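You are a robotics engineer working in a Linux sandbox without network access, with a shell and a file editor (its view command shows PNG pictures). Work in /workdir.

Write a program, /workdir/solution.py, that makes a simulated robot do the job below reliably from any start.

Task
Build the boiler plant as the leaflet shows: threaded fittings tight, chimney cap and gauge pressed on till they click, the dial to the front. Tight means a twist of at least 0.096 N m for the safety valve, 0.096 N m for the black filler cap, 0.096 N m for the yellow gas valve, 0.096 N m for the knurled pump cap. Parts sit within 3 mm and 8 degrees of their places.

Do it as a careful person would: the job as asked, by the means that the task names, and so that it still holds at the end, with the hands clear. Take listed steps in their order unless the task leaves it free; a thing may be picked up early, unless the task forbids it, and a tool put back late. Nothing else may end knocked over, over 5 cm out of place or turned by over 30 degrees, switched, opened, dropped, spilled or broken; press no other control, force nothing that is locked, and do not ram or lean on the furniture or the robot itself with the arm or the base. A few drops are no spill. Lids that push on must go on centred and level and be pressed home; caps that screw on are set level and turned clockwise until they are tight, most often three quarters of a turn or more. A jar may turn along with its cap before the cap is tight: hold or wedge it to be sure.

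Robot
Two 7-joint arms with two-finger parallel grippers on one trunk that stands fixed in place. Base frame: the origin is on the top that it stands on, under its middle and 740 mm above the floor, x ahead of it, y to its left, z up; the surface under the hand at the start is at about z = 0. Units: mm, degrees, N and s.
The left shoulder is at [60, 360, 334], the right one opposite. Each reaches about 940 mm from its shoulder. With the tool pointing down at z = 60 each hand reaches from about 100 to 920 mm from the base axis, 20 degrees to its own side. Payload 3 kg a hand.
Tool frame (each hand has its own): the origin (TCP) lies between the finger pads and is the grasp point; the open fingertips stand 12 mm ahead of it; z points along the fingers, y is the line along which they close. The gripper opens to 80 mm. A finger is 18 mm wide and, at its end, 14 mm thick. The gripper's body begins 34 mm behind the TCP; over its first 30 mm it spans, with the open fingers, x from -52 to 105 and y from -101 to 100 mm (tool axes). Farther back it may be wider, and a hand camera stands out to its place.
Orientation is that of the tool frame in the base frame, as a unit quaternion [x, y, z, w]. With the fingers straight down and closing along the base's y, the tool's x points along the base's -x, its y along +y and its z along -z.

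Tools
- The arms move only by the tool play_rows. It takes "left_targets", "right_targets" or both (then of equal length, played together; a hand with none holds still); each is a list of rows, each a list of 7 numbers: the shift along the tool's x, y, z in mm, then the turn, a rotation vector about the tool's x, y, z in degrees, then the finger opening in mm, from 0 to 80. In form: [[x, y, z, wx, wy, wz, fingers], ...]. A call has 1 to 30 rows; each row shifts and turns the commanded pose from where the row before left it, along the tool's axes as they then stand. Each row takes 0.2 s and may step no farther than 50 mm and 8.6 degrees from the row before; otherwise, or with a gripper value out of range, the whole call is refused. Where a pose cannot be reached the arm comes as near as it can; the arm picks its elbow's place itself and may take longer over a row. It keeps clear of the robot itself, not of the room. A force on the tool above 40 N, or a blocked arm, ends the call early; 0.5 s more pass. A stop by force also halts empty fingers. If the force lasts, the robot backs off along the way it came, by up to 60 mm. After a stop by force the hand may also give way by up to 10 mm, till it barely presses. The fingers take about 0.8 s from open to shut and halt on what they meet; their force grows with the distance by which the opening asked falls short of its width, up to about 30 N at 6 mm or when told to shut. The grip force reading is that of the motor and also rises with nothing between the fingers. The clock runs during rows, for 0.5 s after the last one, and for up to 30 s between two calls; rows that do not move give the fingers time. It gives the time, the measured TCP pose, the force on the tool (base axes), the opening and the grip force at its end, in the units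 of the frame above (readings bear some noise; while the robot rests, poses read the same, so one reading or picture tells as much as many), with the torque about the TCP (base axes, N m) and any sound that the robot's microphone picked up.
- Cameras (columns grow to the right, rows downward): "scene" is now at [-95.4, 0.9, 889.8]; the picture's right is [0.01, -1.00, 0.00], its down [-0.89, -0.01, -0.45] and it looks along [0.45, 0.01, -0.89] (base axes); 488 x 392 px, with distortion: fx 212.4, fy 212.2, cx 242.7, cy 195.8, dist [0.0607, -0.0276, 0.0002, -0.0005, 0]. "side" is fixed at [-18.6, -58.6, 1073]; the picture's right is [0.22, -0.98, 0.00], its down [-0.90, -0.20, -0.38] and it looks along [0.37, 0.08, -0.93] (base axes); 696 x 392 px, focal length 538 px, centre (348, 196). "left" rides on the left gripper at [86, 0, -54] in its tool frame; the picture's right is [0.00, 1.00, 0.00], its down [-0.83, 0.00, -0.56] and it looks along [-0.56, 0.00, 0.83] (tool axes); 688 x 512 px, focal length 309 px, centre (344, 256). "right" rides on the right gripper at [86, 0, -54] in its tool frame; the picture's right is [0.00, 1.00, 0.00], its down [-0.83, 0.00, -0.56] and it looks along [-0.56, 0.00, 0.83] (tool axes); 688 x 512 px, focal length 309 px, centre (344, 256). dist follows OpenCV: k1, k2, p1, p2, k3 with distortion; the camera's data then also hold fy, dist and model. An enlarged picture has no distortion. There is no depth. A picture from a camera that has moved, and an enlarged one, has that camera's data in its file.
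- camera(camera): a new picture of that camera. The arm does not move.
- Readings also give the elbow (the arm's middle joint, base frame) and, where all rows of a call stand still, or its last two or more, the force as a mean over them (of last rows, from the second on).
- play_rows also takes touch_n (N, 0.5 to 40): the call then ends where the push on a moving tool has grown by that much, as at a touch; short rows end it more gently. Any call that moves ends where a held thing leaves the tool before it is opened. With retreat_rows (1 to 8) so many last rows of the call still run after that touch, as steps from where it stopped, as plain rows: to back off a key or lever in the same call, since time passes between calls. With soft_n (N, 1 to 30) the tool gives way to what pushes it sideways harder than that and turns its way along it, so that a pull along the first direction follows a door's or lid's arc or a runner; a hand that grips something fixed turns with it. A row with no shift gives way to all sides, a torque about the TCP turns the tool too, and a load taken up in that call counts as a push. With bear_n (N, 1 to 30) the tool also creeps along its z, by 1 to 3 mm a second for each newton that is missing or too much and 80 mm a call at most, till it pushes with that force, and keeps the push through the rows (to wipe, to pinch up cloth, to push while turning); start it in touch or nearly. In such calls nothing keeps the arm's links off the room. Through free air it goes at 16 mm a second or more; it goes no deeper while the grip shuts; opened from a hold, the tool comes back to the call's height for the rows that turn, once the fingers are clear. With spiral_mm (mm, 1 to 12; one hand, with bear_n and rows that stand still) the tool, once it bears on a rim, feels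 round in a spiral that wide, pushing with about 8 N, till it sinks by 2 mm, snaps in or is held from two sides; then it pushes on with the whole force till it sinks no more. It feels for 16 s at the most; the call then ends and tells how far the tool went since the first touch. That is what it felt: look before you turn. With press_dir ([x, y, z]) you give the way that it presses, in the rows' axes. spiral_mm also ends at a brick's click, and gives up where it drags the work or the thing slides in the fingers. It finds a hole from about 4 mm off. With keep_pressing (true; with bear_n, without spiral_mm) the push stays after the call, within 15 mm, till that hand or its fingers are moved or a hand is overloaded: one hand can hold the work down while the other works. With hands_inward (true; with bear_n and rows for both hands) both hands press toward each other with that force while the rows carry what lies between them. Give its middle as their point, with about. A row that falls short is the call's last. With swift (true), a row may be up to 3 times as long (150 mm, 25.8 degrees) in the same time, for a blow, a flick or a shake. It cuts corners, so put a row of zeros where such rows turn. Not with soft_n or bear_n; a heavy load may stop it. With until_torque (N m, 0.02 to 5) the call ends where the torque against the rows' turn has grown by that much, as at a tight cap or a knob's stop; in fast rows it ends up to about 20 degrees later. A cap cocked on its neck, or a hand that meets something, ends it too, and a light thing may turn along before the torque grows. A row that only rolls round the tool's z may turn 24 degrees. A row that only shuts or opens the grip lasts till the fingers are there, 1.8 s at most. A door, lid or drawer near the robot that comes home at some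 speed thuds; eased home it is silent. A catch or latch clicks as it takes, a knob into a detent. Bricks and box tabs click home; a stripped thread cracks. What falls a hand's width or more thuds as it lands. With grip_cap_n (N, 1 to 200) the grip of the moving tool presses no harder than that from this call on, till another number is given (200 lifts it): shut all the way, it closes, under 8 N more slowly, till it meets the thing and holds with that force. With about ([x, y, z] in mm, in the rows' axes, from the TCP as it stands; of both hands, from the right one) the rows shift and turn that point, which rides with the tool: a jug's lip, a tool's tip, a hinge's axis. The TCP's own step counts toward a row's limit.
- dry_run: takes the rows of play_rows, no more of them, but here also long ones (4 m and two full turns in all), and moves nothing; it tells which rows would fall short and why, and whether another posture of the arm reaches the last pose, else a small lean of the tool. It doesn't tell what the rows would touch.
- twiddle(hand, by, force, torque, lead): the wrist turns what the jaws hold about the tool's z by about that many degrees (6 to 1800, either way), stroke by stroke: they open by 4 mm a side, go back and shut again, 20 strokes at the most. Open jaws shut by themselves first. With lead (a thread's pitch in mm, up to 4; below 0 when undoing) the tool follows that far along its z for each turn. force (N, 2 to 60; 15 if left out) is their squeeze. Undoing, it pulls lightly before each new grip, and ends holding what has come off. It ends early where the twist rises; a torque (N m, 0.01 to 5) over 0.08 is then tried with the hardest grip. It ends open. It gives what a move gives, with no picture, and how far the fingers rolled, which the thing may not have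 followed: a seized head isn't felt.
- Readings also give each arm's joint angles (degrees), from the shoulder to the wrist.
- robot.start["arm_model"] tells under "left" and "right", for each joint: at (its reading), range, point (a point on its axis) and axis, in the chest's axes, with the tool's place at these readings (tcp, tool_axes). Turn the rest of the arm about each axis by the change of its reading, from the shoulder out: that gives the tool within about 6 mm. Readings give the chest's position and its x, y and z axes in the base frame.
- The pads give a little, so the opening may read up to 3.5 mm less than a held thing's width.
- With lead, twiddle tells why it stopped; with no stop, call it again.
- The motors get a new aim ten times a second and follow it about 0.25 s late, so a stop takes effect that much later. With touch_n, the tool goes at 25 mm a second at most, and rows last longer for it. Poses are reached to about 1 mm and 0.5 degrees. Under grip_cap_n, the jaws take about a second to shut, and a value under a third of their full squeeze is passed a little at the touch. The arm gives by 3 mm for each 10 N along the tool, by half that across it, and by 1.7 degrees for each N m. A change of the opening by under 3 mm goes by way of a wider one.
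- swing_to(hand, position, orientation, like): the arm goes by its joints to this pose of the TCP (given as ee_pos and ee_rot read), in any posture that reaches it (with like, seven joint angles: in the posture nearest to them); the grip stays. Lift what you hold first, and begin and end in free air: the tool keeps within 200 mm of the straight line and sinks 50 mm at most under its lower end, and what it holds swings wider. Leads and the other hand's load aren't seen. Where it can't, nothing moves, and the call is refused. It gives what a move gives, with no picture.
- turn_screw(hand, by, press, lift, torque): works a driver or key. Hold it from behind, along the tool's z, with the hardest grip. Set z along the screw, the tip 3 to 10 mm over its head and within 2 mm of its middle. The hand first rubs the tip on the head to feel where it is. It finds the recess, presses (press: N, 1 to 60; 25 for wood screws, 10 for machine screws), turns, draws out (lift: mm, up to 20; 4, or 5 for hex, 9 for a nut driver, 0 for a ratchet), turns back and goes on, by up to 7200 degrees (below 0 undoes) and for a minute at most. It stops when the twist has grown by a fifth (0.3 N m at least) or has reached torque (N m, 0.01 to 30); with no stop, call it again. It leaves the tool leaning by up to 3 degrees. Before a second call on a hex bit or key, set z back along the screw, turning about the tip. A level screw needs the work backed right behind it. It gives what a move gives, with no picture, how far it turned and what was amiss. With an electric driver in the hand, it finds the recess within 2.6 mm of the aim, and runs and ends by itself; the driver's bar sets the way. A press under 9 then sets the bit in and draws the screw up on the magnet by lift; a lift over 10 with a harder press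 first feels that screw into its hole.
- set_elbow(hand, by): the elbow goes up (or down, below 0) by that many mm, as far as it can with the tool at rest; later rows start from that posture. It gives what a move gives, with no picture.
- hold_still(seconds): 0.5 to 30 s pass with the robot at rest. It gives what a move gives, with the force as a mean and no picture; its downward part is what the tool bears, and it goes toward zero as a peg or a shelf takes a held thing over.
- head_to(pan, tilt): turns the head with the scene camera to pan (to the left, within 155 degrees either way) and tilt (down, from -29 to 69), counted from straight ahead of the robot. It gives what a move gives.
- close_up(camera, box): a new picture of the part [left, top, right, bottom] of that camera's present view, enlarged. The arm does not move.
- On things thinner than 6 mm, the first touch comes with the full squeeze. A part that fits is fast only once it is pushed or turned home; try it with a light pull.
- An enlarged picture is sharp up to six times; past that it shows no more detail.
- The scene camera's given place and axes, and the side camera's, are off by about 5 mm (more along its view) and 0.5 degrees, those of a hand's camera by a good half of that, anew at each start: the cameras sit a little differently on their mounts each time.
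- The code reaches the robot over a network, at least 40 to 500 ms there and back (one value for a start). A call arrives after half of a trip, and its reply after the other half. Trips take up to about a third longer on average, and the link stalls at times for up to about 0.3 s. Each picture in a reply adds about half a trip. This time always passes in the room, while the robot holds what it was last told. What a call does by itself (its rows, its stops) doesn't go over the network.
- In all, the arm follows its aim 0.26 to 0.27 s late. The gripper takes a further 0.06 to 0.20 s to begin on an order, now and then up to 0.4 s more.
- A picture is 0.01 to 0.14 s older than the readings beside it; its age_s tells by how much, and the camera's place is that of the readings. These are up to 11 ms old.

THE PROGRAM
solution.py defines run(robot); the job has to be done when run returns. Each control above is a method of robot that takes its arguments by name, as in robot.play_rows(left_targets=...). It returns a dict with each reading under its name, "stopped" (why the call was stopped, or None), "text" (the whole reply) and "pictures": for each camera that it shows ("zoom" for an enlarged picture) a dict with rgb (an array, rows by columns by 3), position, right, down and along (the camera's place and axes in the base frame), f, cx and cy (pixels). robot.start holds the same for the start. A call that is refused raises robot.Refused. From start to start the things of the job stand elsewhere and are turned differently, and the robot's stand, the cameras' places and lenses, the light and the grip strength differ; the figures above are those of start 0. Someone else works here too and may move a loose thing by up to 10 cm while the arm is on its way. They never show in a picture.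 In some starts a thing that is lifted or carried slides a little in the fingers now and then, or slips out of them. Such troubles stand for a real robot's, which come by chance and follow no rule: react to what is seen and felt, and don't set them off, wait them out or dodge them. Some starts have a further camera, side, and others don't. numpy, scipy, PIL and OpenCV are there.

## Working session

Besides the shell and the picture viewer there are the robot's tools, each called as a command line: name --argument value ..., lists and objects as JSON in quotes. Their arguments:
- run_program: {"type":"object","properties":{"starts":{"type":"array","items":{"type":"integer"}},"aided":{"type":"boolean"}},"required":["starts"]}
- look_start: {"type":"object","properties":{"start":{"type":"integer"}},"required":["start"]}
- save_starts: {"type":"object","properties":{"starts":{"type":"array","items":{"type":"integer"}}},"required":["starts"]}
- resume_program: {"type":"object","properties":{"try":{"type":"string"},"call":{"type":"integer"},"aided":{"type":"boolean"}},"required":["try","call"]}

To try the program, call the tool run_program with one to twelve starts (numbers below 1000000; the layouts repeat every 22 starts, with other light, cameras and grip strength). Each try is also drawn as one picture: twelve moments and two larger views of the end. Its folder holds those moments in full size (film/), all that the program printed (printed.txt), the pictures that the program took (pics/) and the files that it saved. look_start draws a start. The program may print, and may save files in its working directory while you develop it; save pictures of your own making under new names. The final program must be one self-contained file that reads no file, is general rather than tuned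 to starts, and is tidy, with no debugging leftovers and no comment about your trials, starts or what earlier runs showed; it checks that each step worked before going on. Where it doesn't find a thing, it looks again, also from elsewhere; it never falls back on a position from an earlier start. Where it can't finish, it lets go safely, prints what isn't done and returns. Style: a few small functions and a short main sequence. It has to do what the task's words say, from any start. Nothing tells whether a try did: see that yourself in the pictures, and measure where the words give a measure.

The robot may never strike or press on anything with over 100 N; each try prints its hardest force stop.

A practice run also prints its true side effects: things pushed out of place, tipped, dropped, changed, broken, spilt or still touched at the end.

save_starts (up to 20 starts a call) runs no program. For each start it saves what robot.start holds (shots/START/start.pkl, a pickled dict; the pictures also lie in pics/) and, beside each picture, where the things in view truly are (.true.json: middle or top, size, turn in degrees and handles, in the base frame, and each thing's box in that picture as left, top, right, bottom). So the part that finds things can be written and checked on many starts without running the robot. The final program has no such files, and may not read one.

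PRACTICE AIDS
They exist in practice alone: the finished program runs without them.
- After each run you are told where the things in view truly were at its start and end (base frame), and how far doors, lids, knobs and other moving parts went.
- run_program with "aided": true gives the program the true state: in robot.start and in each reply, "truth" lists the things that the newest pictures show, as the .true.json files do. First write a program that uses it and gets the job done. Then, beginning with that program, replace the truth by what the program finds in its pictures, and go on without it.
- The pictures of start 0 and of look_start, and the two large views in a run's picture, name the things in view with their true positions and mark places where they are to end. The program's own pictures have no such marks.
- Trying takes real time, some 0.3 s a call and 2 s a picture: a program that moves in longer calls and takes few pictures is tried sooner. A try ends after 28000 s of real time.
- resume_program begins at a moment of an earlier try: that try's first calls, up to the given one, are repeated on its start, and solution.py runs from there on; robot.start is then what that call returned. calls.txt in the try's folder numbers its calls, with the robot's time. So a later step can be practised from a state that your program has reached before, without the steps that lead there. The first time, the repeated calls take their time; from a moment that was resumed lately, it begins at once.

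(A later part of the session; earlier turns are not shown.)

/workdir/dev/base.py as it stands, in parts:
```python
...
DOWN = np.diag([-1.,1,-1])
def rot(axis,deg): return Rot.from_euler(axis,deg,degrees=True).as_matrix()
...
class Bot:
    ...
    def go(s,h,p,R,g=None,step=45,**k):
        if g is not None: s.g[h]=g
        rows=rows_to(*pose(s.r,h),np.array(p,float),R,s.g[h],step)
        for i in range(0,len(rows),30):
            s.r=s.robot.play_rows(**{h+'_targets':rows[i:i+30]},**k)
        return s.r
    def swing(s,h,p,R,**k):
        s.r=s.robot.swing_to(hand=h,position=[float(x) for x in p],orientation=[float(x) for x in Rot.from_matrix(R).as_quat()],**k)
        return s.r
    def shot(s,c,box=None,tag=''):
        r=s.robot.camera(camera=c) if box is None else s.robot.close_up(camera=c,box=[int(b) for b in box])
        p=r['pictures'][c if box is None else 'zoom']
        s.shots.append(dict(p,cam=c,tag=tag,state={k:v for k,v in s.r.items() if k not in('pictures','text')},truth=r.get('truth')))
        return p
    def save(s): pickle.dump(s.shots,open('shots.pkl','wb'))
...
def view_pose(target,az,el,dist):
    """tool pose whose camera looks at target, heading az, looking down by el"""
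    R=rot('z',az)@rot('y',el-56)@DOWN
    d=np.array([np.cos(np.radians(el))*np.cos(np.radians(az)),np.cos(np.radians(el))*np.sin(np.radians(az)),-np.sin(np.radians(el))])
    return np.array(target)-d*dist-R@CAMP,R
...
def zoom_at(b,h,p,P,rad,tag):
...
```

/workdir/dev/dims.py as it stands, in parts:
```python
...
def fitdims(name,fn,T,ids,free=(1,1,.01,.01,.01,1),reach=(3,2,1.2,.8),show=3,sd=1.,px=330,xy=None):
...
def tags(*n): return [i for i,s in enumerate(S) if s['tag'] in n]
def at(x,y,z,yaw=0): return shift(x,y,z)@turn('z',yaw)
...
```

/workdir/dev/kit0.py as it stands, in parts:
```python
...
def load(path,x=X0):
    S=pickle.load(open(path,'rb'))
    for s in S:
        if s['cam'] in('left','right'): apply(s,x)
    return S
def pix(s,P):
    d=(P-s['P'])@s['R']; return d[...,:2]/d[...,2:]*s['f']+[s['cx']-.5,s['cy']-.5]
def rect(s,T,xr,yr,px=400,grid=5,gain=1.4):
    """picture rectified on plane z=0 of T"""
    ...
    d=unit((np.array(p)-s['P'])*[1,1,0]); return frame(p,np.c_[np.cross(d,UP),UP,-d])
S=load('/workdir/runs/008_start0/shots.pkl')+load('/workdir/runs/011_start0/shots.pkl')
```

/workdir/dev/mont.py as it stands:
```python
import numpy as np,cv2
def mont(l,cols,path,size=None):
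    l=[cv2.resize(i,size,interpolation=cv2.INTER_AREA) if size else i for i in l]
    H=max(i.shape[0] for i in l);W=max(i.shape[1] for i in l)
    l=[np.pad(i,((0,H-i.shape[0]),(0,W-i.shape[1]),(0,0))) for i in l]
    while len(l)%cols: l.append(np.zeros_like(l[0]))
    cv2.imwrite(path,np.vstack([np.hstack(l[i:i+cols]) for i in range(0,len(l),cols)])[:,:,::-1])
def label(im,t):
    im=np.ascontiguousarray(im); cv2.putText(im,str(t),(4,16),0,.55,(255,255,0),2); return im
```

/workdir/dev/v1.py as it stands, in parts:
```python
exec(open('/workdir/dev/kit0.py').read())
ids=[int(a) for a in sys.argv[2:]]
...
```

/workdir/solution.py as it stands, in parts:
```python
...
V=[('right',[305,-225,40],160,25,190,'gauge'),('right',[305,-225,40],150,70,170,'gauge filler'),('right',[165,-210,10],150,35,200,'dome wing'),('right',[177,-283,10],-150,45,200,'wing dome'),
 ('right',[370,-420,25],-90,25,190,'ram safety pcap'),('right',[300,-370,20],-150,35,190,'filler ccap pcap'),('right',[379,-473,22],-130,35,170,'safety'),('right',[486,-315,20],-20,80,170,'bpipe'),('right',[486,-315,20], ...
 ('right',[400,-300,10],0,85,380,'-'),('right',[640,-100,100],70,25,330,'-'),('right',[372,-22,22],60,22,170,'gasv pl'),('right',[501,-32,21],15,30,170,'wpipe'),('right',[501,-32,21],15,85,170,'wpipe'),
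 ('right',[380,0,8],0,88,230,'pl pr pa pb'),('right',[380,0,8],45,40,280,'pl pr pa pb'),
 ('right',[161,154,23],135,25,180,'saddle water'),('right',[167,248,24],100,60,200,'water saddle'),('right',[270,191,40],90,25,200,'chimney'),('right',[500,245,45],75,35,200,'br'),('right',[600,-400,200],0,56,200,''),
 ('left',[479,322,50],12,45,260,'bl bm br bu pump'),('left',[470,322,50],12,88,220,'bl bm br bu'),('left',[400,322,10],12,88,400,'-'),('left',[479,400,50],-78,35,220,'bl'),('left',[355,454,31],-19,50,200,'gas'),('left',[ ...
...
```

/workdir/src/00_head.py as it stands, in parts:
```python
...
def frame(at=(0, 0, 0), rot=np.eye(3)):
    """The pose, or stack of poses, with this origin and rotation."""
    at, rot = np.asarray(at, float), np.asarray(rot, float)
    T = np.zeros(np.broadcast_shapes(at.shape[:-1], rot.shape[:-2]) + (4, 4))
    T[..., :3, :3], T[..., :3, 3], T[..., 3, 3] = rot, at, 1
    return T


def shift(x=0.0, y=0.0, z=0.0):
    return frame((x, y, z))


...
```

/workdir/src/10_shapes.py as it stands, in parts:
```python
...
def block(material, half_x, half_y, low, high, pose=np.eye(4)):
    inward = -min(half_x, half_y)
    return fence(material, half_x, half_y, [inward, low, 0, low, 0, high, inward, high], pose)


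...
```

View /workdir/tmp/a.png

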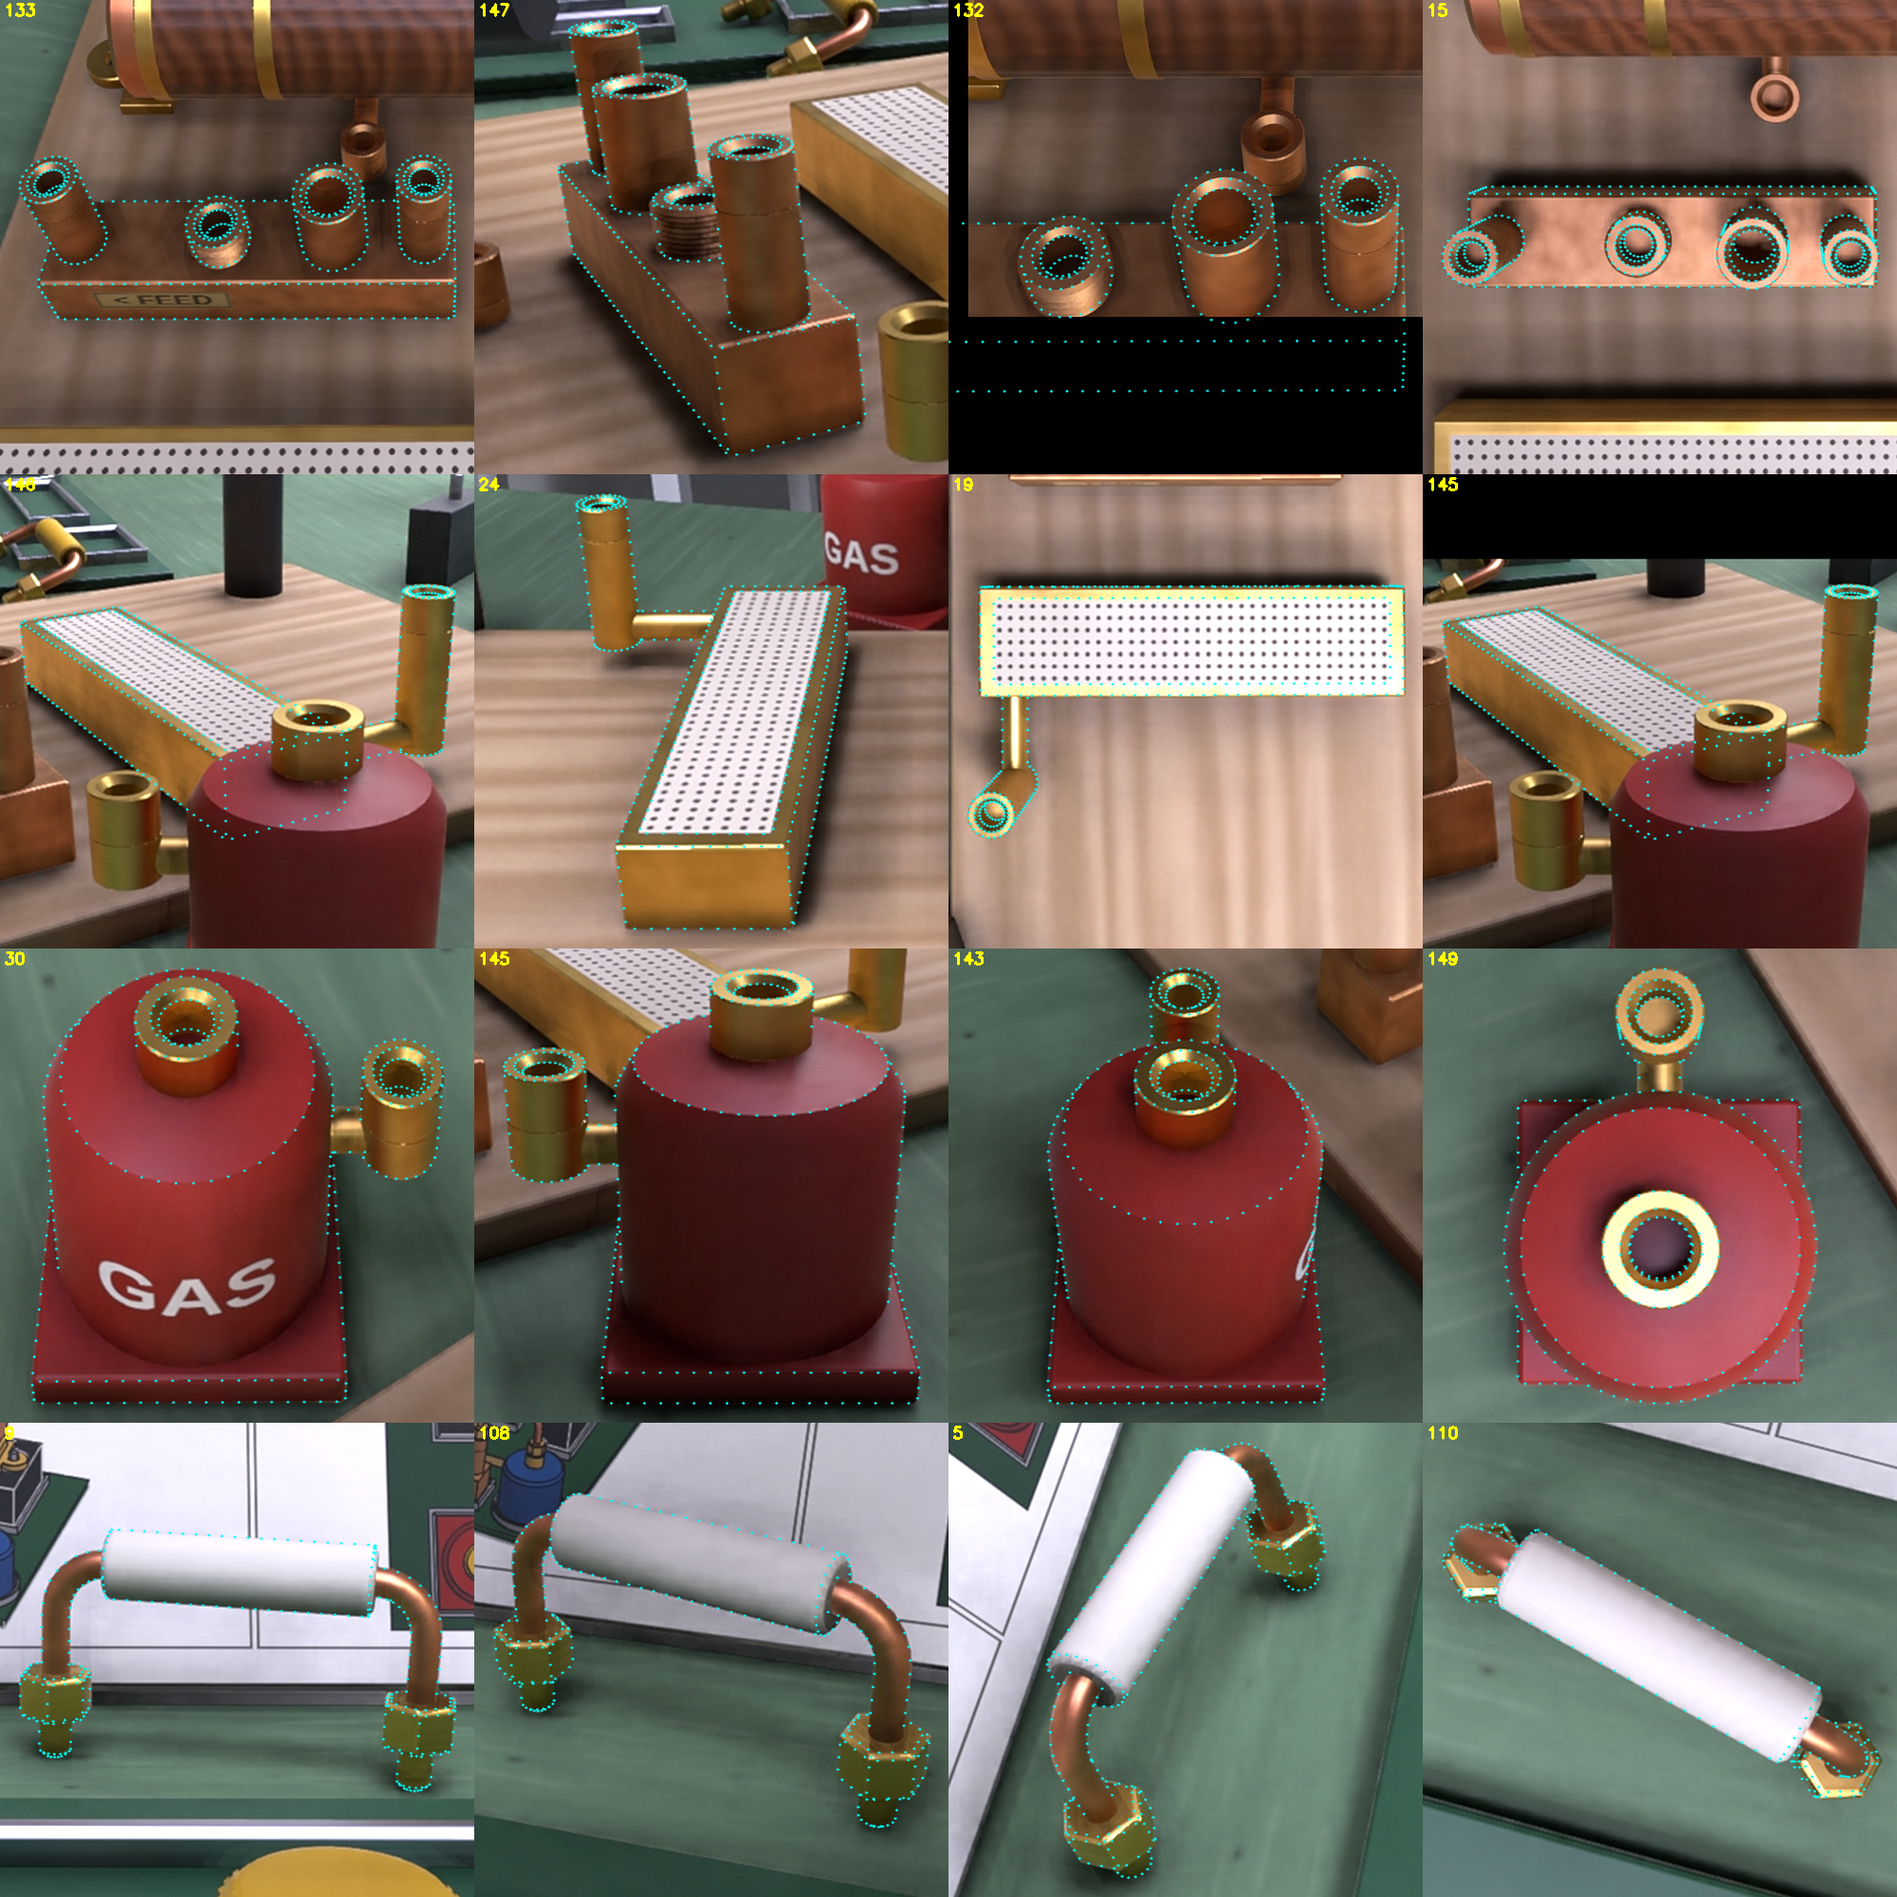

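```bash
cd /workdir
ls runs/*/ | head -80; python3 - <<'E'
import pickle,glob
for f in sorted(glob.glob('runs/*/shots.pkl')):
    S=pickle.load(open(f,'rb')); print(f,len(S),sorted({s['tag'] for s in S})[:12])
E
```

```text
runs/002_start1/:
pics

runs/003_start0/:
calls.txt
film
film.png
pics
printed.txt
solution.py

runs/004_start0/:
calls.txt
film
film.png
pics
printed.txt
solution.py

runs/005_start0/:
calls.txt
film
film.png
full.png
pics
printed.txt
solution.py
z00.png
z01.png
z02.png
z10.png
z11.png
z12.png
z20.png
z21.png
z22.png

runs/006_start18/:
pics

runs/007_start0/:
calls.txt
film
film.png
pics
printed.txt
shots.pkl
solution.py

runs/007_start22/:
calls.txt
film
film.png
pics
printed.txt
shots.pkl
solution.py

runs/007_start44/:
calls.txt
film
film.png
pics
printed.txt
shots.pkl
solution.py

runs/008_start0/:
calls.txt
film
film.png
log.txt
pics
printed.txt
shots.pkl
solution.py

runs/009_start0/:
calls.txt
film
runs/007_start0/shots.pkl 7 ['']
runs/007_start22/shots.pkl 7 ['']
runs/007_start44/shots.pkl 7 ['']
runs/008_start0/shots.pkl 77 ['boiler', 'bpipe', 'burner', 'ccap', 'chimney', 'dome', 'filler', 'full', 'gas', 'gasv', 'gauge', 'pcap']
runs/009_start0/shots.pkl 16 ['finger', 'full']
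runs/009_start22/shots.pkl 16 ['finger', 'full']
runs/011_start0/shots.pkl 76 ['bl', 'bm', 'bpipe', 'br', 'bu', 'burner', 'ccap', 'chimney', 'dome', 'filler', 'full', 'gas']
```

```bash
cd /workdir; cat dev/base.py - > solution.py <<'E'
def run(robot):
    b=Bot(robot); f=open('log.txt','w')
    def L(*a): print(*a,file=f,flush=True)
    def st(t,h='left'): L(t,b.r['time'],b.r[h+'_ee_pos'],b.r[h+'_wrist_force'],b.r[h+'_torque'],b.r[h+'_opening'],b.r[h+'_grip_force'],b.r['stopped'])
    def rows(r,h='left',**k): b.r=robot.play_rows(**{h+'_targets':r},**k)
    # hand pictures
    for yaw,g in ((90,24),(0,24)):
        b.go('left',(430,130,330),rot('z',yaw)@DOWN,g)
        p,R=view_pose((430,130,345),90,8,300)
        b.swing('right',p,R); st('view','right')
        q=b.shot('right',tag='full'); zoom_at(b,'right',q,(430,130,345),45,'hand'); zoom_at(b,'right',q,(430,130,365),90,'hand')
    b.swing('right',(400,-400,330),DOWN)
    # probes on the boiler
    B=rot('z',-78); o=np.array([487.74,323.19,10]); R=rot('z',-78)@DOWN
    def probe(t,local,off,R,top):
        P=o+B@local; p=P-R@np.array([off[0],off[1],0.])
        b.go('left',(p[0],p[1],170),R,80); b.go('left',(p[0],p[1],P[2]-20),R)
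        rows([[0,0,1,0,0,0,80]]*(top),touch_n=2.5); st(t); L('   body at',np.array(b.r['left_ee_pos'])[2]-P[2]); b.go('left',(p[0],p[1],170),R)
    probe('palm',np.array([9,0,72.5]),(0,0),R,24)
    probe('palm x+30 (edge 22)',np.array([9,0,72.5]),(30,0),R,24)
    probe('palm x-24',np.array([9,0,72.5]),(-24,0),R,24)
    # lift the boiler
    P=o+B@np.array([0,0,39.5])
    b.go('left',(P[0],P[1],170),R,80); b.go('left',P+[0,0,12],R); b.go('left',P,R,step=3,touch_n=3); st('at')
    b.go('left',P,R,0); rows([[0,0,0,0,0,0,0]]*4); st('shut')
    b.go('left',P+[0,0,30],R,step=5); rows([[0,0,0,0,0,0,0]]*8); st('up'); L(b.r['text'])
    b.shot('left',tag='held')
    b.go('left',P+[0,0,1],R,step=5); b.go('left',P,R,80); b.go('left',(P[0],P[1],170),R); st('end')
    b.save()
E
```

```text
(no output)
```

run_program --starts '[0]'

```text
start 0: the program ran to its end; ended at 63 s after 34 calls; force stops 0; side effects: none; picture: runs/012_start0/film.png
truly, at the start (base frame, mm): boiler bedplate middle [380.0, 0.0, 7.0], turned -90.0 degrees; ceramic burner middle [328.0, 331.0, 34.0], turned -78.0 degrees; boiler saddle middle [209.0, 385.0, 33.0], turned -59.0 degrees; boiler saddle middle [161.0, 154.0, 23.0], turned 131.0 degrees; copper boiler middle [479.0, 322.0, 47.0], turned -78.0 degrees; steam dome middle [154.0, -150.0, 15.0], turned 99.0 degrees; black chimney middle [270.0, 191.0, 40.0], turned -78.0 degrees; red gas tank middle [355.0, 454.0, 31.0], turned -19.0 degrees; blue water tank middle [167.0, 248.0, 24.0], turned -126.0 degrees; hand pump middle [405.0, 352.0, 34.0], turned -78.0 degrees; wing valve middle [177.0, -283.0, 10.0], turned -138.0 degrees; pump ram middle [387.0, -352.0, 34.0], turned -9.0 degrees; yellow gas pipe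 middle [351.0, 123.0, 15.0], turned 99.0 degrees; white feed pipe middle [501.0, -32.0, 21.0], turned -104.0 degrees; blue water pipe middle [486.0, -315.0, 20.0], turned 166.0 degrees; safety valve middle [379.0, -473.0, 22.0], turned -77.0 degrees
truly, at the end (base frame, mm): boiler bedplate middle [380.0, 0.0, 7.0], turned -90.0 degrees; ceramic burner middle [328.0, 331.0, 34.0], turned -78.0 degrees; boiler saddle middle [209.0, 385.0, 33.0], turned -59.0 degrees; boiler saddle middle [161.0, 154.0, 23.0], turned 131.0 degrees; copper boiler middle [478.0, 323.0, 47.0], turned -78.0 degrees; steam dome middle [154.0, -150.0, 15.0], turned 99.0 degrees; black chimney middle [270.0, 191.0, 40.0], turned -78.0 degrees; red gas tank middle [355.0, 454.0, 31.0], turned -19.0 degrees; blue water tank middle [167.0, 248.0, 24.0], turned -126.0 degrees; hand pump middle [405.0, 352.0, 34.0], turned -78.0 degrees; wing valve middle [177.0, -283.0, 10.0], turned -138.0 degrees; pump ram middle [387.0, -352.0, 34.0], turned -9.0 degrees; yellow gas pipe middle [351.0, 123.0, 15.0], turned 99.0 degrees; white feed pipe middle [501.0, -32.0, 21.0], turned -104.0 degrees; blue water pipe middle [486.0, -315.0, 20.0], turned 166.0 degrees; safety valve middle [379.0, -473.0, 22.0], turned -77.0 degrees
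```

```bash
cd /workdir; cat runs/012_start0/log.txt; cat > dev/v2.py <<'E'
exec(open('/workdir/dev/kit0.py').read().replace("S=load('/workdir/runs/008","#"))
S=load('/workdir/runs/012_start0/shots.pkl'); o=[]
for s in S:
    if s['tag']!='hand': continue
    st=s['state']; T=frame(st['left_ee_pos'],Rotation.from_quat(st['left_ee_rot']).as_matrix())
    n=len(o)
    if n<2: F=T@frame((0,0,0),np.c_[[0,1,0],[0,0,-1],[-1,0,0]])
    else: F=T@frame((0,0,0),np.c_[[1,0,0],[0,0,-1],[0,1,0]])
    o.append(rect(s,F,(-45,45),(-15,60),900,5) if n%2==0 else rect(s,F,(-120,120),(-20,120),900,10))
mont(o,2,'/workdir/tmp/a.png')
E
python3 dev/v2.py
```

```text
view 6.3 [429.2, -68.9, 414.6] [-0.4, 0.2, -0.5] [0.04, 0.0, 0.0] 80.2 0.1 None
view 12.0 [429.5, -69.5, 414.6] [0.3, -0.3, -0.8] [0.02, 0.0, -0.05] 80.2 0.1 None
palm 25.0 [488.5, 314.6, 49.0] [0.2, 0.5, -0.6] [0.02, 0.02, 0.0] 79.6 0.1 stopped in row 16 (left hand): the force on the tool changed by as much as was asked; the commanded pose now lies on the row's line, as far along as the tool got
   body at -33.5
palm x+30 (edge 22) 34.6 [496.0, 285.4, 41.9] [-0.6, 0.3, 0.0] [0.0, 0.0, -0.04] 79.6 0.0 stopped in row 23 (left hand): the force on the tool changed by as much as was asked; the commanded pose now lies on the row's line, as far along as the tool got
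   body at -40.6
palm x-24 42.5 [486.1, 337.0, 48.5] [0.2, 0.7, 1.2] [-0.03, -0.02, 0.01] 79.6 0.0 stopped in row 15 (left hand): the force on the tool changed by as much as was asked; the commanded pose now lies on the row's line, as far along as the tool got
   body at -34.0
at 49.7 [488.0, 324.2, 50.0] [0.2, -0.1, 0.1] [-0.01, 0.0, 0.01] 79.6 0.1 None
shut 53.0 [487.9, 323.2, 49.1] [0.1, 0.5, -0.1] [-0.21, -0.05, -0.08] 55.9 30.2 None
up 57.7 [488.2, 322.4, 78.8] [0.4, 0.2, -5.7] [0.0, 0.02, -0.05] 55.9 29.9 None
time: 57.7
left_ee_pos: [488.2, 322.4, 78.8]
left_ee_rot: [0.63, 0.777, 0.0, -0.001]
left_wrist_force: [0.4, 0.2, -5.7]
left_mean force: [0.09, -0.06, -5.24]
left_torque: [0.0, 0.02, -0.05]
left_opening: 55.9
left_grip_force: 29.9
left_joint angles: [23.6, 12.5, -16.4, 150.1, 10.8, 18.3, -80.9]
left_elbow: [201.5, 321.6, 623.8]
right_ee_pos: [400.1, -400.2, 330.5]
right_ee_rot: [0.0, 1.0, 0.002, 0.001]
right_wrist_force: [0.4, -0.3, 0.4]
right_mean force: [-0.06, 0.07, 0.02]
right_torque: [0.02, 0.01, 0.0]
right_opening: 80.2
right_grip_force: 0.1
right_joint angles: [14.0, -39.6, -19.2, 153.7, -13.2, 64.7, 4.7]
right_elbow: [-70.8, -422.4, 623.7]
left joints allow a turn about the tool's z of: [180.0, -240.0]
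chest position: [0.1, 0.0, 333.9]
chest axes: [[1.0, 0.0, -0.0001], [0.0, 1.0, -0.0001], [0.0001, 0.0001, 1.0]]
head pan, tilt: [0.8, 63.2]
end 63.2 [487.6, 323.7, 171.5] [0.3, -0.9, 0.1] [0.0, -0.01, 0.01] 79.4 0.0 None
```

View /workdir/tmp/a.png

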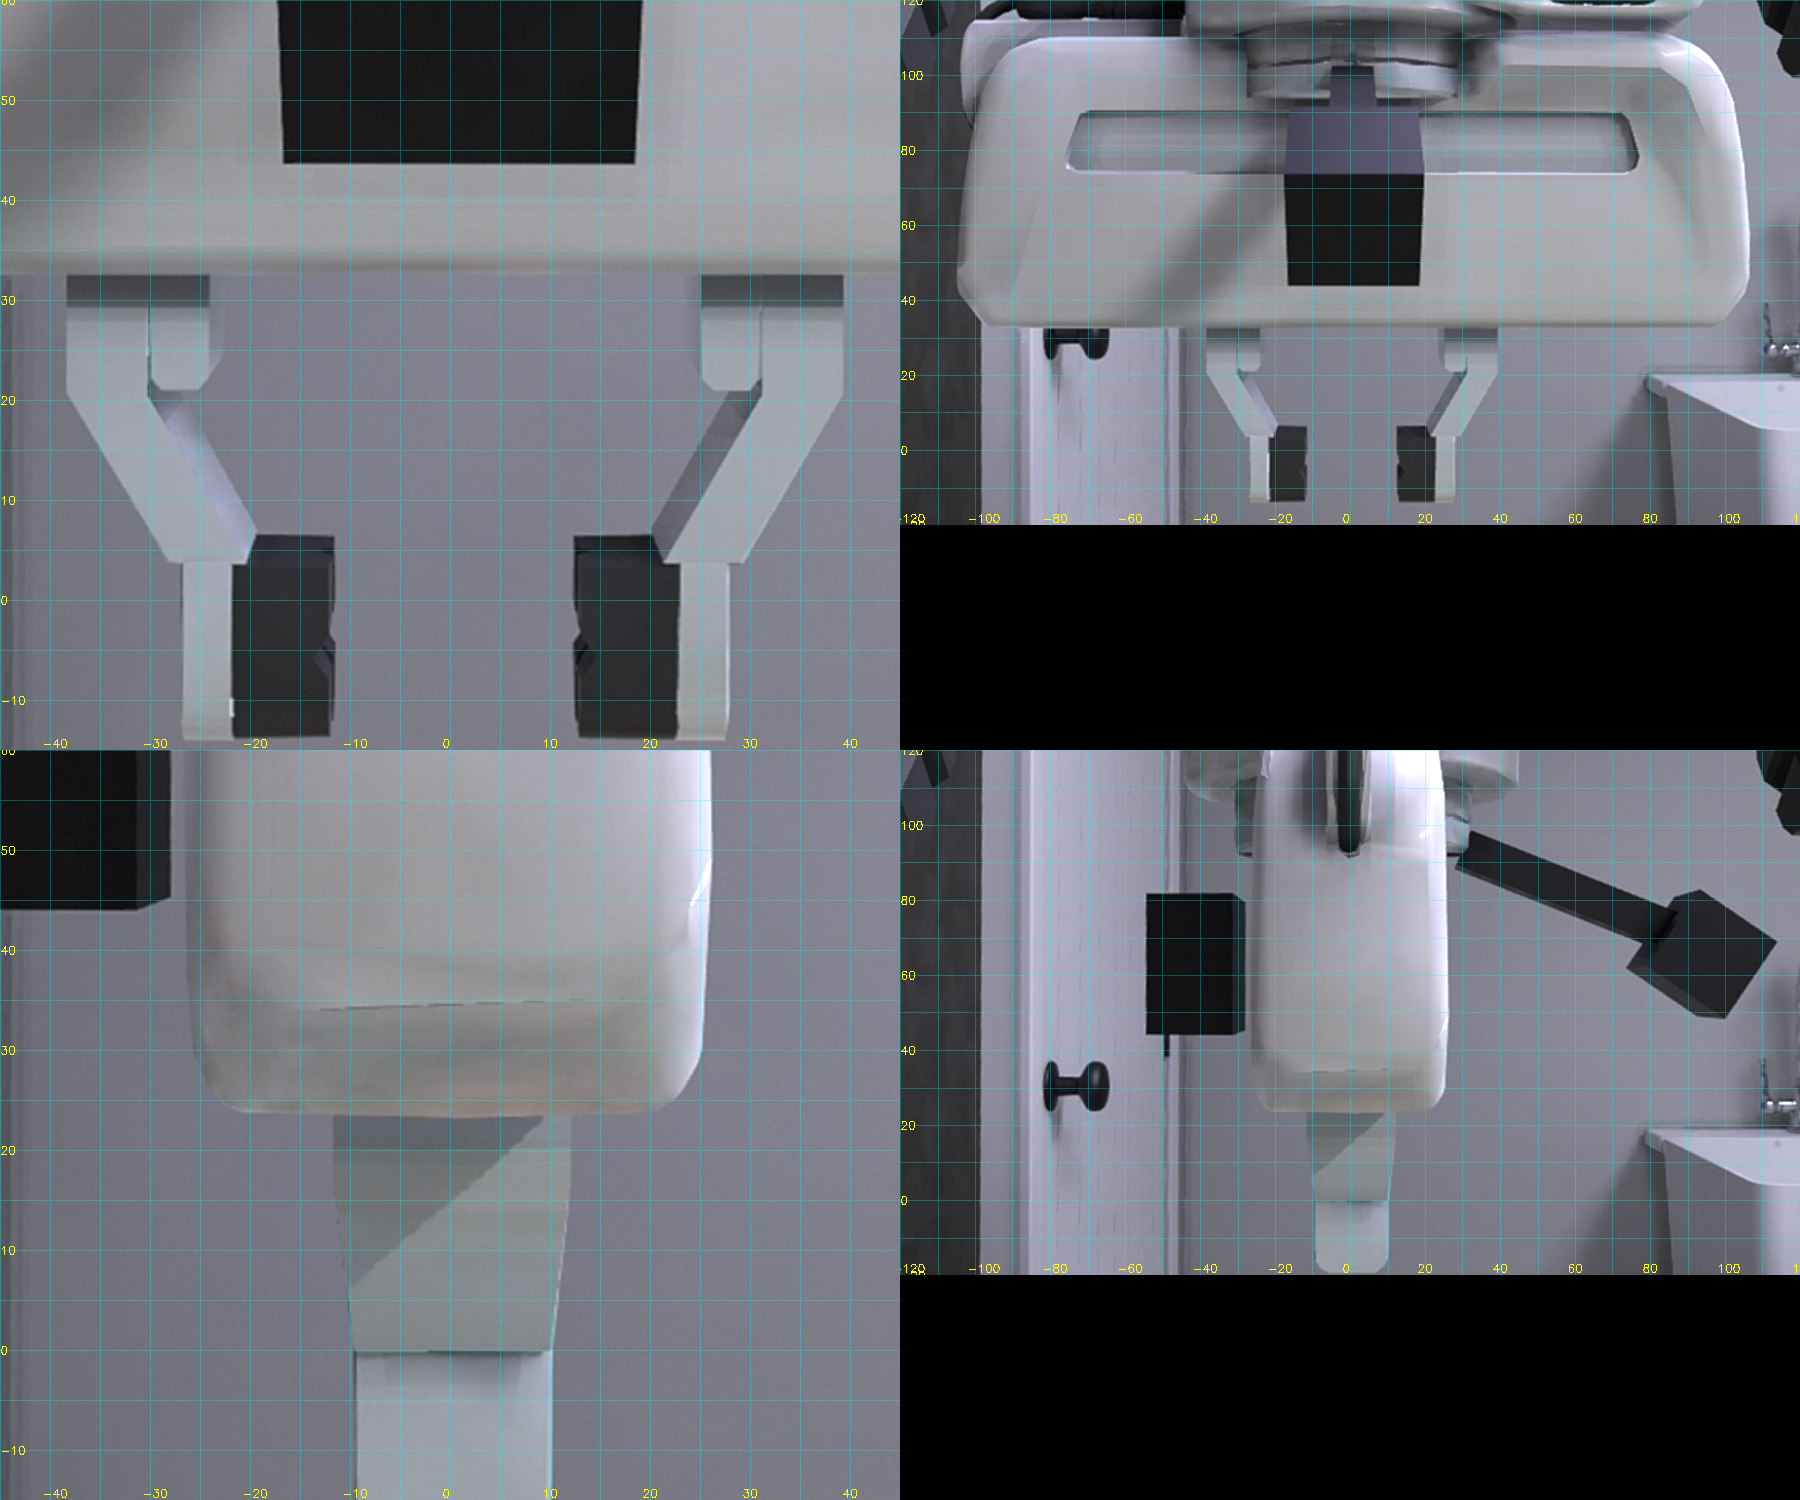

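```bash
cd /workdir
python3 - <<'E'
import pickle,json,numpy as np,cv2,sys
sys.path.insert(0,'dev')
from mont import *
s=pickle.load(open('shots/0/start.pkl','rb')); print(s.keys()); print(s['arm_model']['left']); print({k:(v if k!='rgb' else v.shape) for k,v in s['pictures']['scene'].items()})
o=[]
for i in range(20):
    s=pickle.load(open(f'shots/{i}/start.pkl','rb')); print(i,s['chest position'],np.round(s['arm_model']['left']['point'][0]),s['left_ee_pos'],s['right_ee_pos'],[t['foot_top_z'] for t in json.load(open(f'shots/{i}/pics/000_scene.true.json'))['things'] if 'bedplate' in t['name']], 'side' in s['pictures'])
    p=s['pictures']['scene']; x,y=np.meshgrid(np.arange(760,-40,-3.),np.arange(760,-760,-3.),indexing='ij')
    d=np.stack([x,y,0*x+10],-1)-p['position']; d=np.stack([d@p['right'],d@p['down'],d@p['along']],-1)
    uv=cv2.projectPoints(d.reshape(-1,3),np.zeros(3),np.zeros(3),np.array([[p['f'],0,p['cx']-.5],[0,p['fy'],p['cy']-.5],[0,0,1]]),np.array(p['dist'],float))[0].reshape(*x.shape,2).astype('f4')
    o.append(label(cv2.convertScaleAbs(cv2.remap(p['rgb'],uv,None,cv2.INTER_CUBIC),alpha=1.3),i))
mont(o,4,'tmp/a.png')
E
```

```text
dict_keys(['stopped', 'text', 'time', 'left_ee_pos', 'left_ee_rot', 'left_wrist_force', 'left_torque', 'left_opening', 'left_grip_force', 'left_joint angles', 'left_elbow', 'right_ee_pos', 'right_ee_rot', 'right_wrist_force', 'right_torque', 'right_opening', 'right_grip_force', 'right_joint angles', 'right_elbow', 'chest position', 'chest axes', 'head pan, tilt', 'pictures', 'arm_model'])
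{'at': [12.57, 7.32, 5.76, 115.5, -0.87, 57.23, 18.75], 'range': [[-164.0, 164.0], [-99.0, 99.0], [-164.0, 164.0], [6.0, 174.0], [-164.0, 164.0], [-33.0, 179.0], [-209.0, 119.0]], 'point': [[60.0, 360.0, 0.0], [60.0, 360.0, 0.0], [99.3, 351.2, 313.5], [176.9, 325.5, 303.0], [525.4, 208.5, 164.5], [525.4, 208.5, 164.5], [608.7, 180.2, 57.5]], 'axis': [[0.0, 0.0, -1.0], [0.2175, 0.9761, 0.0], [-0.1243, 0.0277, -0.9919], [0.3136, 0.9495, -0.0128], [-0.7962, 0.2702, 0.5413], [0.3214, 0.947, 0.0], [0.0, 0.0, 1.0]], 'slides': [False, False, False, False, False, False, False], 'tcp': [608.7, 180.2, -42.5], 'tool_axes': [[-1.0, -0.0001, 0.0], [-0.0001, 1.0, 0.0], [0.0, 0.0, -1.0]]}
{'position': array([-95.4,   0.9, 889.8]), 'right': array([ 0.0148, -0.9999,  0.    ]), 'down': array([-0.8922, -0.0132, -0.4515]), 'along': array([ 0.4515,  0.0067, -0.8922]), 'f': 212.4, 'cx': 242.7, 'cy': 195.8, 'fy': 212.2, 'dist': array([ 0.0607, -0.0276,  0.0002, -0.0005,  0.    ]), 'model': 'radial', 'age_s': 0.026, 'rgb': (392, 488, 3)}
0 [0.1, 0.0, 333.9] [ 60. 360.   0.] [608.6, 180.2, 291.4] [625.8, -236.9, 295.0] [[0.0, 14.0]] True
1 [-0.1, -0.1, 334.0] [ 60. 360.   0.] [591.9, 100.6, 236.8] [490.8, -424.9, 326.3] [[0.0, 14.0]] True
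2 [0.1, 0.1, 334.1] [ 60. 360.   0.] [470.2, 243.8, 301.6] [573.2, -359.9, 240.5] [[0.0, 14.0]] True
3 [-0.0, -0.0, 333.9] [ 60. 360.   0.] [626.2, 122.2, 333.5] [500.7, -281.6, 339.9] [[0.0, 14.0]] True
4 [0.0, -0.1, 333.8] [ 60. 360.   0.] [648.4, 175.8, 242.0] [461.6, -266.4, 341.2] [[0.0, 14.0]] True
5 [-0.1, 0.0, 333.9] [ 60. 360.   0.] [559.5, 375.6, 295.0] [633.4, -173.2, 343.7] [[0.0, 14.0]] True
6 [0.0, 0.0, 334.0] [ 60. 360.   0.] [578.4, 239.8, 257.0] [593.9, -290.6, 343.5] [[0.0, 14.0]] True
7 [0.1, -0.0, 334.0] [ 60. 360.   0.] [645.2, 221.6, 310.6] [475.4, -239.7, 302.1] [[0.0, 14.0]] True
8 [-0.2, -0.0, 333.8] [ 60. 360.   0.] [525.8, 23.8, 336.9] [462.0, -487.7, 318.4] [[0.0, 14.0]] True
9 [-0.0, -0.0, 333.9] [ 60. 360.   0.] [516.8, 429.0, 255.8] [561.9, -92.3, 292.1] [[0.0, 14.0]] True
10 [0.1, 0.1, 334.1] [ 60. 360.   0.] [557.1, 172.8, 295.4] [483.4, -294.4, 274.2] [[0.0, 14.0]] True
11 [-0.1, 0.0, 333.8] [ 60. 360.   0.] [568.4, 252.5, 319.2] [527.1, -219.9, 248.8] [[0.0, 14.0]] True
12 [0.1, -0.0, 334.0] [ 60. 360.   0.] [577.4, 168.8, 263.9] [502.4, -385.2, 243.1] [[0.0, 14.0]] True
13 [-0.0, -0.1, 334.0] [ 60. 360.   0.] [468.9, 305.7, 300.4] [648.9, -231.1, 243.0] [[0.0, 14.0]] True
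14 [0.1, -0.2, 333.7] [ 60. 360.   0.] [551.3, 295.9, 331.4] [587.8, -219.8, 292.6] [[0.0, 14.0]] True
15 [0.1, -0.1, 334.1] [ 60. 360.   0.] [484.5, 25.6, 238.4] [534.6, -397.2, 327.5] [[0.0, 14.0]] True
16 [-0.1, -0.1, 333.9] [ 60. 360.   0.] [518.7, 176.5, 334.7] [573.4, -360.2, 240.7] [[0.0, 14.0]] True
17 [0.0, -0.1, 334.2] [ 60. 360.   0.] [549.8, 343.9, 256.0] [622.7, -110.0, 278.9] [[0.0, 14.0]] True
18 [-0.2, -0.0, 333.8] [ 60. 360.   0.] [479.5, 398.4, 306.6] [503.9, -137.5, 256.3] [[0.0, 14.0]] True
19 [-0.0, -0.0, 334.0] [ 60. 360.   0.] [593.8, 49.2, 291.3] [496.0, -452.9, 266.6] [[0.0, 14.0]] True
```

View /workdir/tmp/a.png

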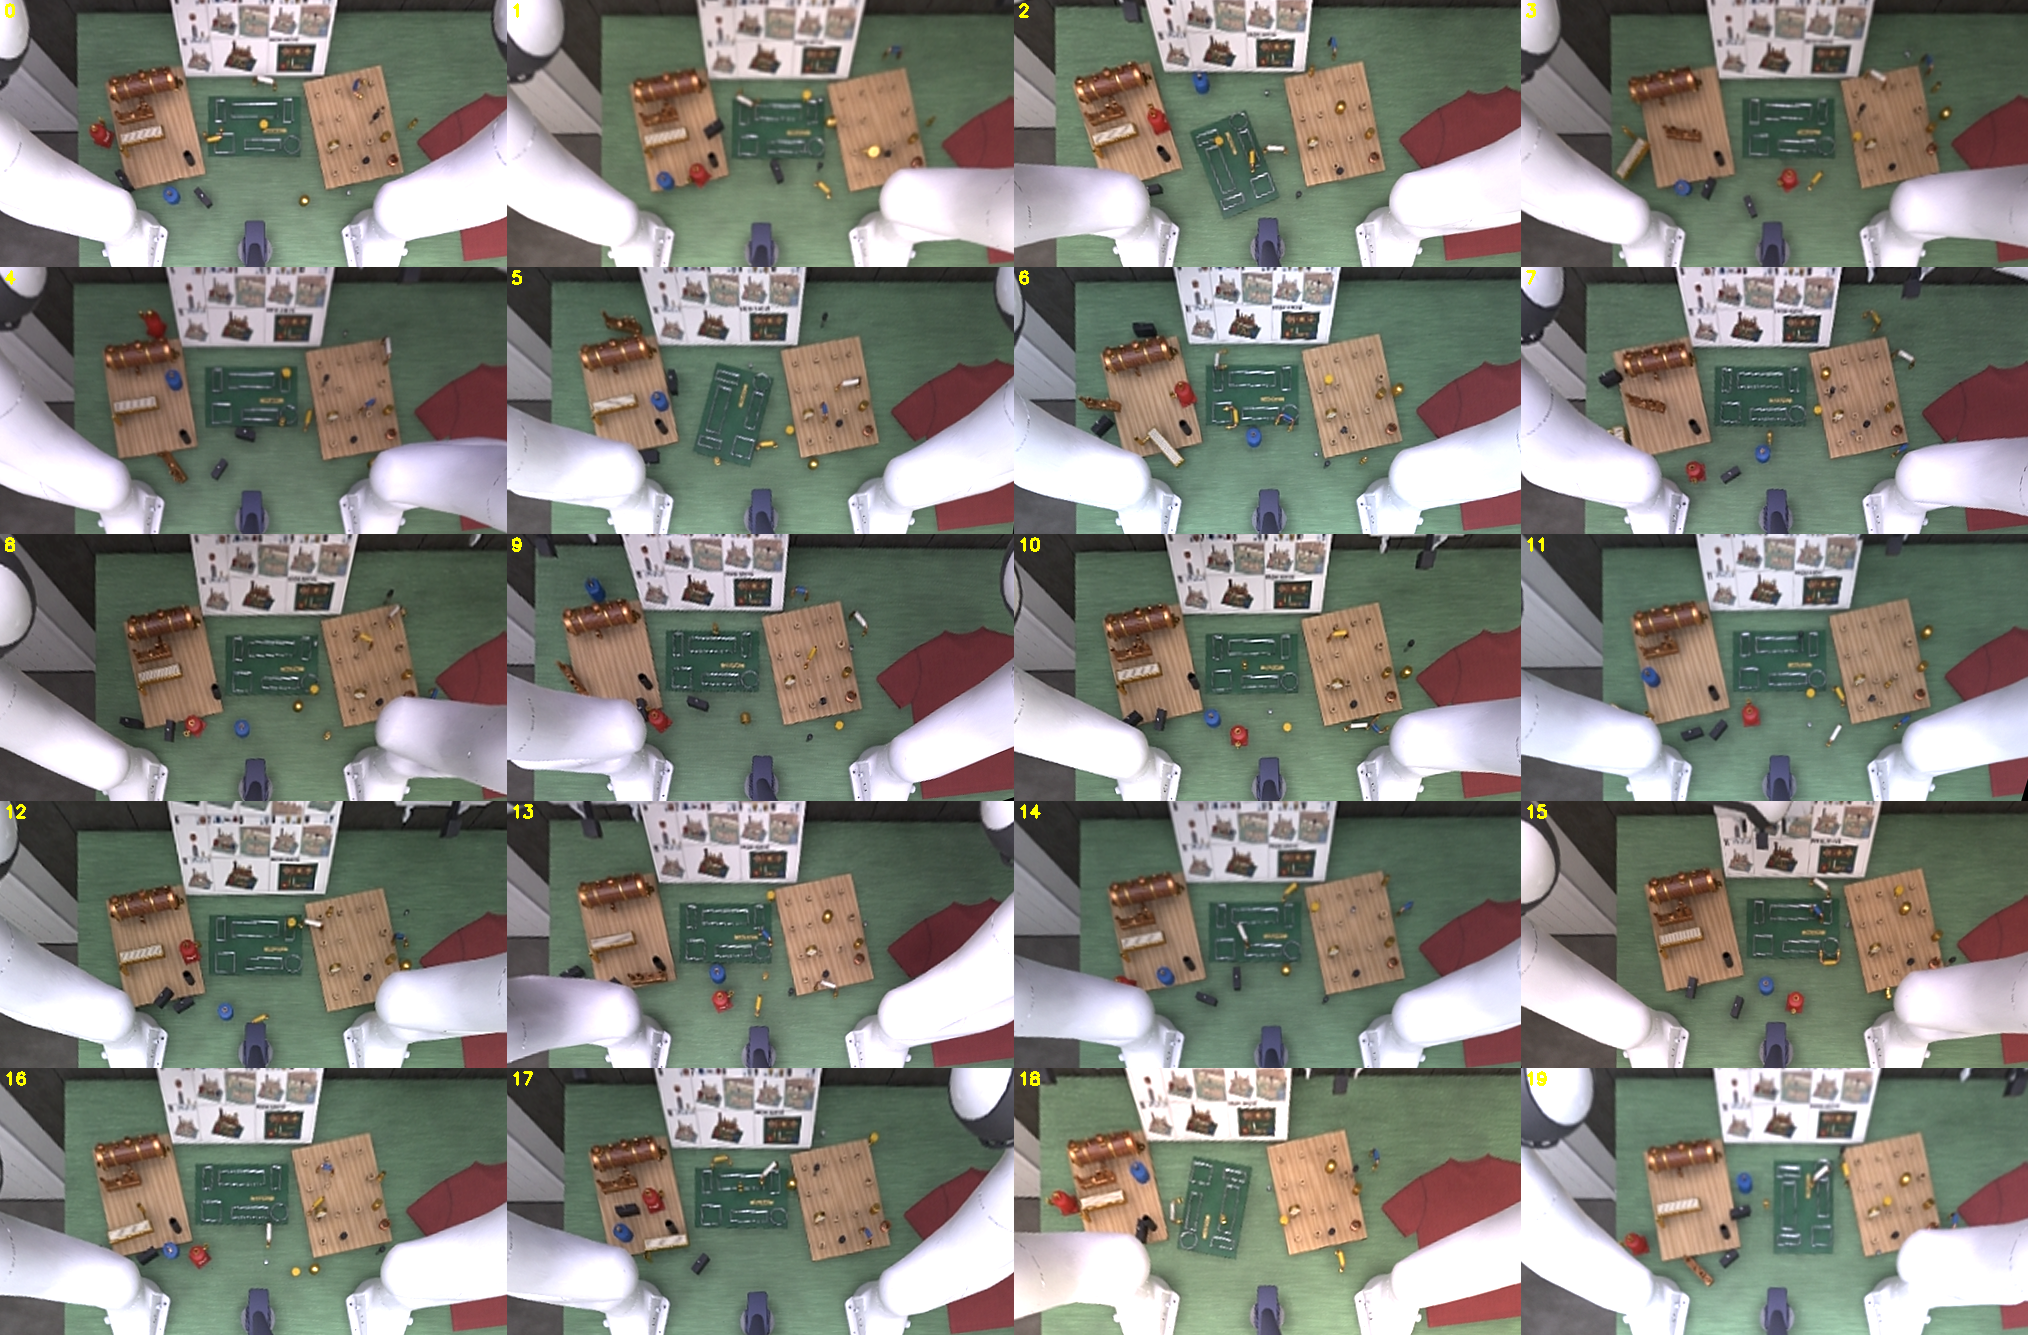

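```bash
cd /workdir; cat > dev/d5.py <<'E'
exec(open('/workdir/dev/dims.py').read())
L=[]
def F(*a,n=3,**k): o,T=fitdims(*a,show=n,px=660,**k); L.extend(o); return T
fr=(1,1,.001,.001,.001,.5)
full=tags('full')
def sees(p): 
    r=[]
    for i in range(len(S)):
        d=(np.array(p)-S[i]['P'])@S[i]['R']; q=pix(S[i],np.array(p,float))
        if d[2]>50 and 0<q[0]<688 and 0<q[1]<400 and np.linalg.norm(d)<480: r.append(i)
    return r
ids=[i for i in full if i in sees((374,300,10))]; print(ids)
T=F('lboard',lambda V:[block(WOOD,V('a',164),V('b',119),0,V('h',10))],at(373.5,299,0,12),[139]+ids,free=fr,reach=(6,4,2,1.5,1),sd=3)
ids=[i for i in full if i in sees((374,-300,10))]; print(ids)
T=F('rboard',lambda V:[block(WOOD,V('a',164),V('b',119),0,V('h',10))],at(374.5,-301,0,12),[102]+ids,free=fr,reach=(6,4,2,1.5,1),sd=3)
mont(L,3,'/workdir/tmp/a.png')
mont([rect(S[i],T@shift(z=18),(-170,170),(-125,125),1000,10) for i in (102,ids[0])],2,'/workdir/tmp/b.png')
E
python3 dev/d5.py
```

```text
[0, 11, 13, 17, 21, 26, 31, 38, 42, 46, 104, 124, 126, 128, 134, 139, 140, 142, 144, 148]Traceback (most recent call last):
  File "/workdir/dev/d5.py", line 13, in <module>
    T=F('lboard',lambda V:[block(WOOD,V('a',164),V('b',119),0,V('h',10))],at(373.5,299,0,12),[139]+ids,free=fr,reach=(6,4,2,1.5,1),sd=3)
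  File "/workdir/dev/d5.py", line 3, in F
    def F(*a,n=3,**k): o,T=fitdims(*a,show=n,px=660,**k); L.extend(o); return T
                           ~~~~~~~^^^^^^^^^^^^^^^^^^^^^^
  File "<string>", line 30, in fitdims
ValueError: all the input array dimensions except for the concatenation axis must match exactly, but along dimension 1, the array at index 0 has size 3 and the array at index 2 has size 4
```

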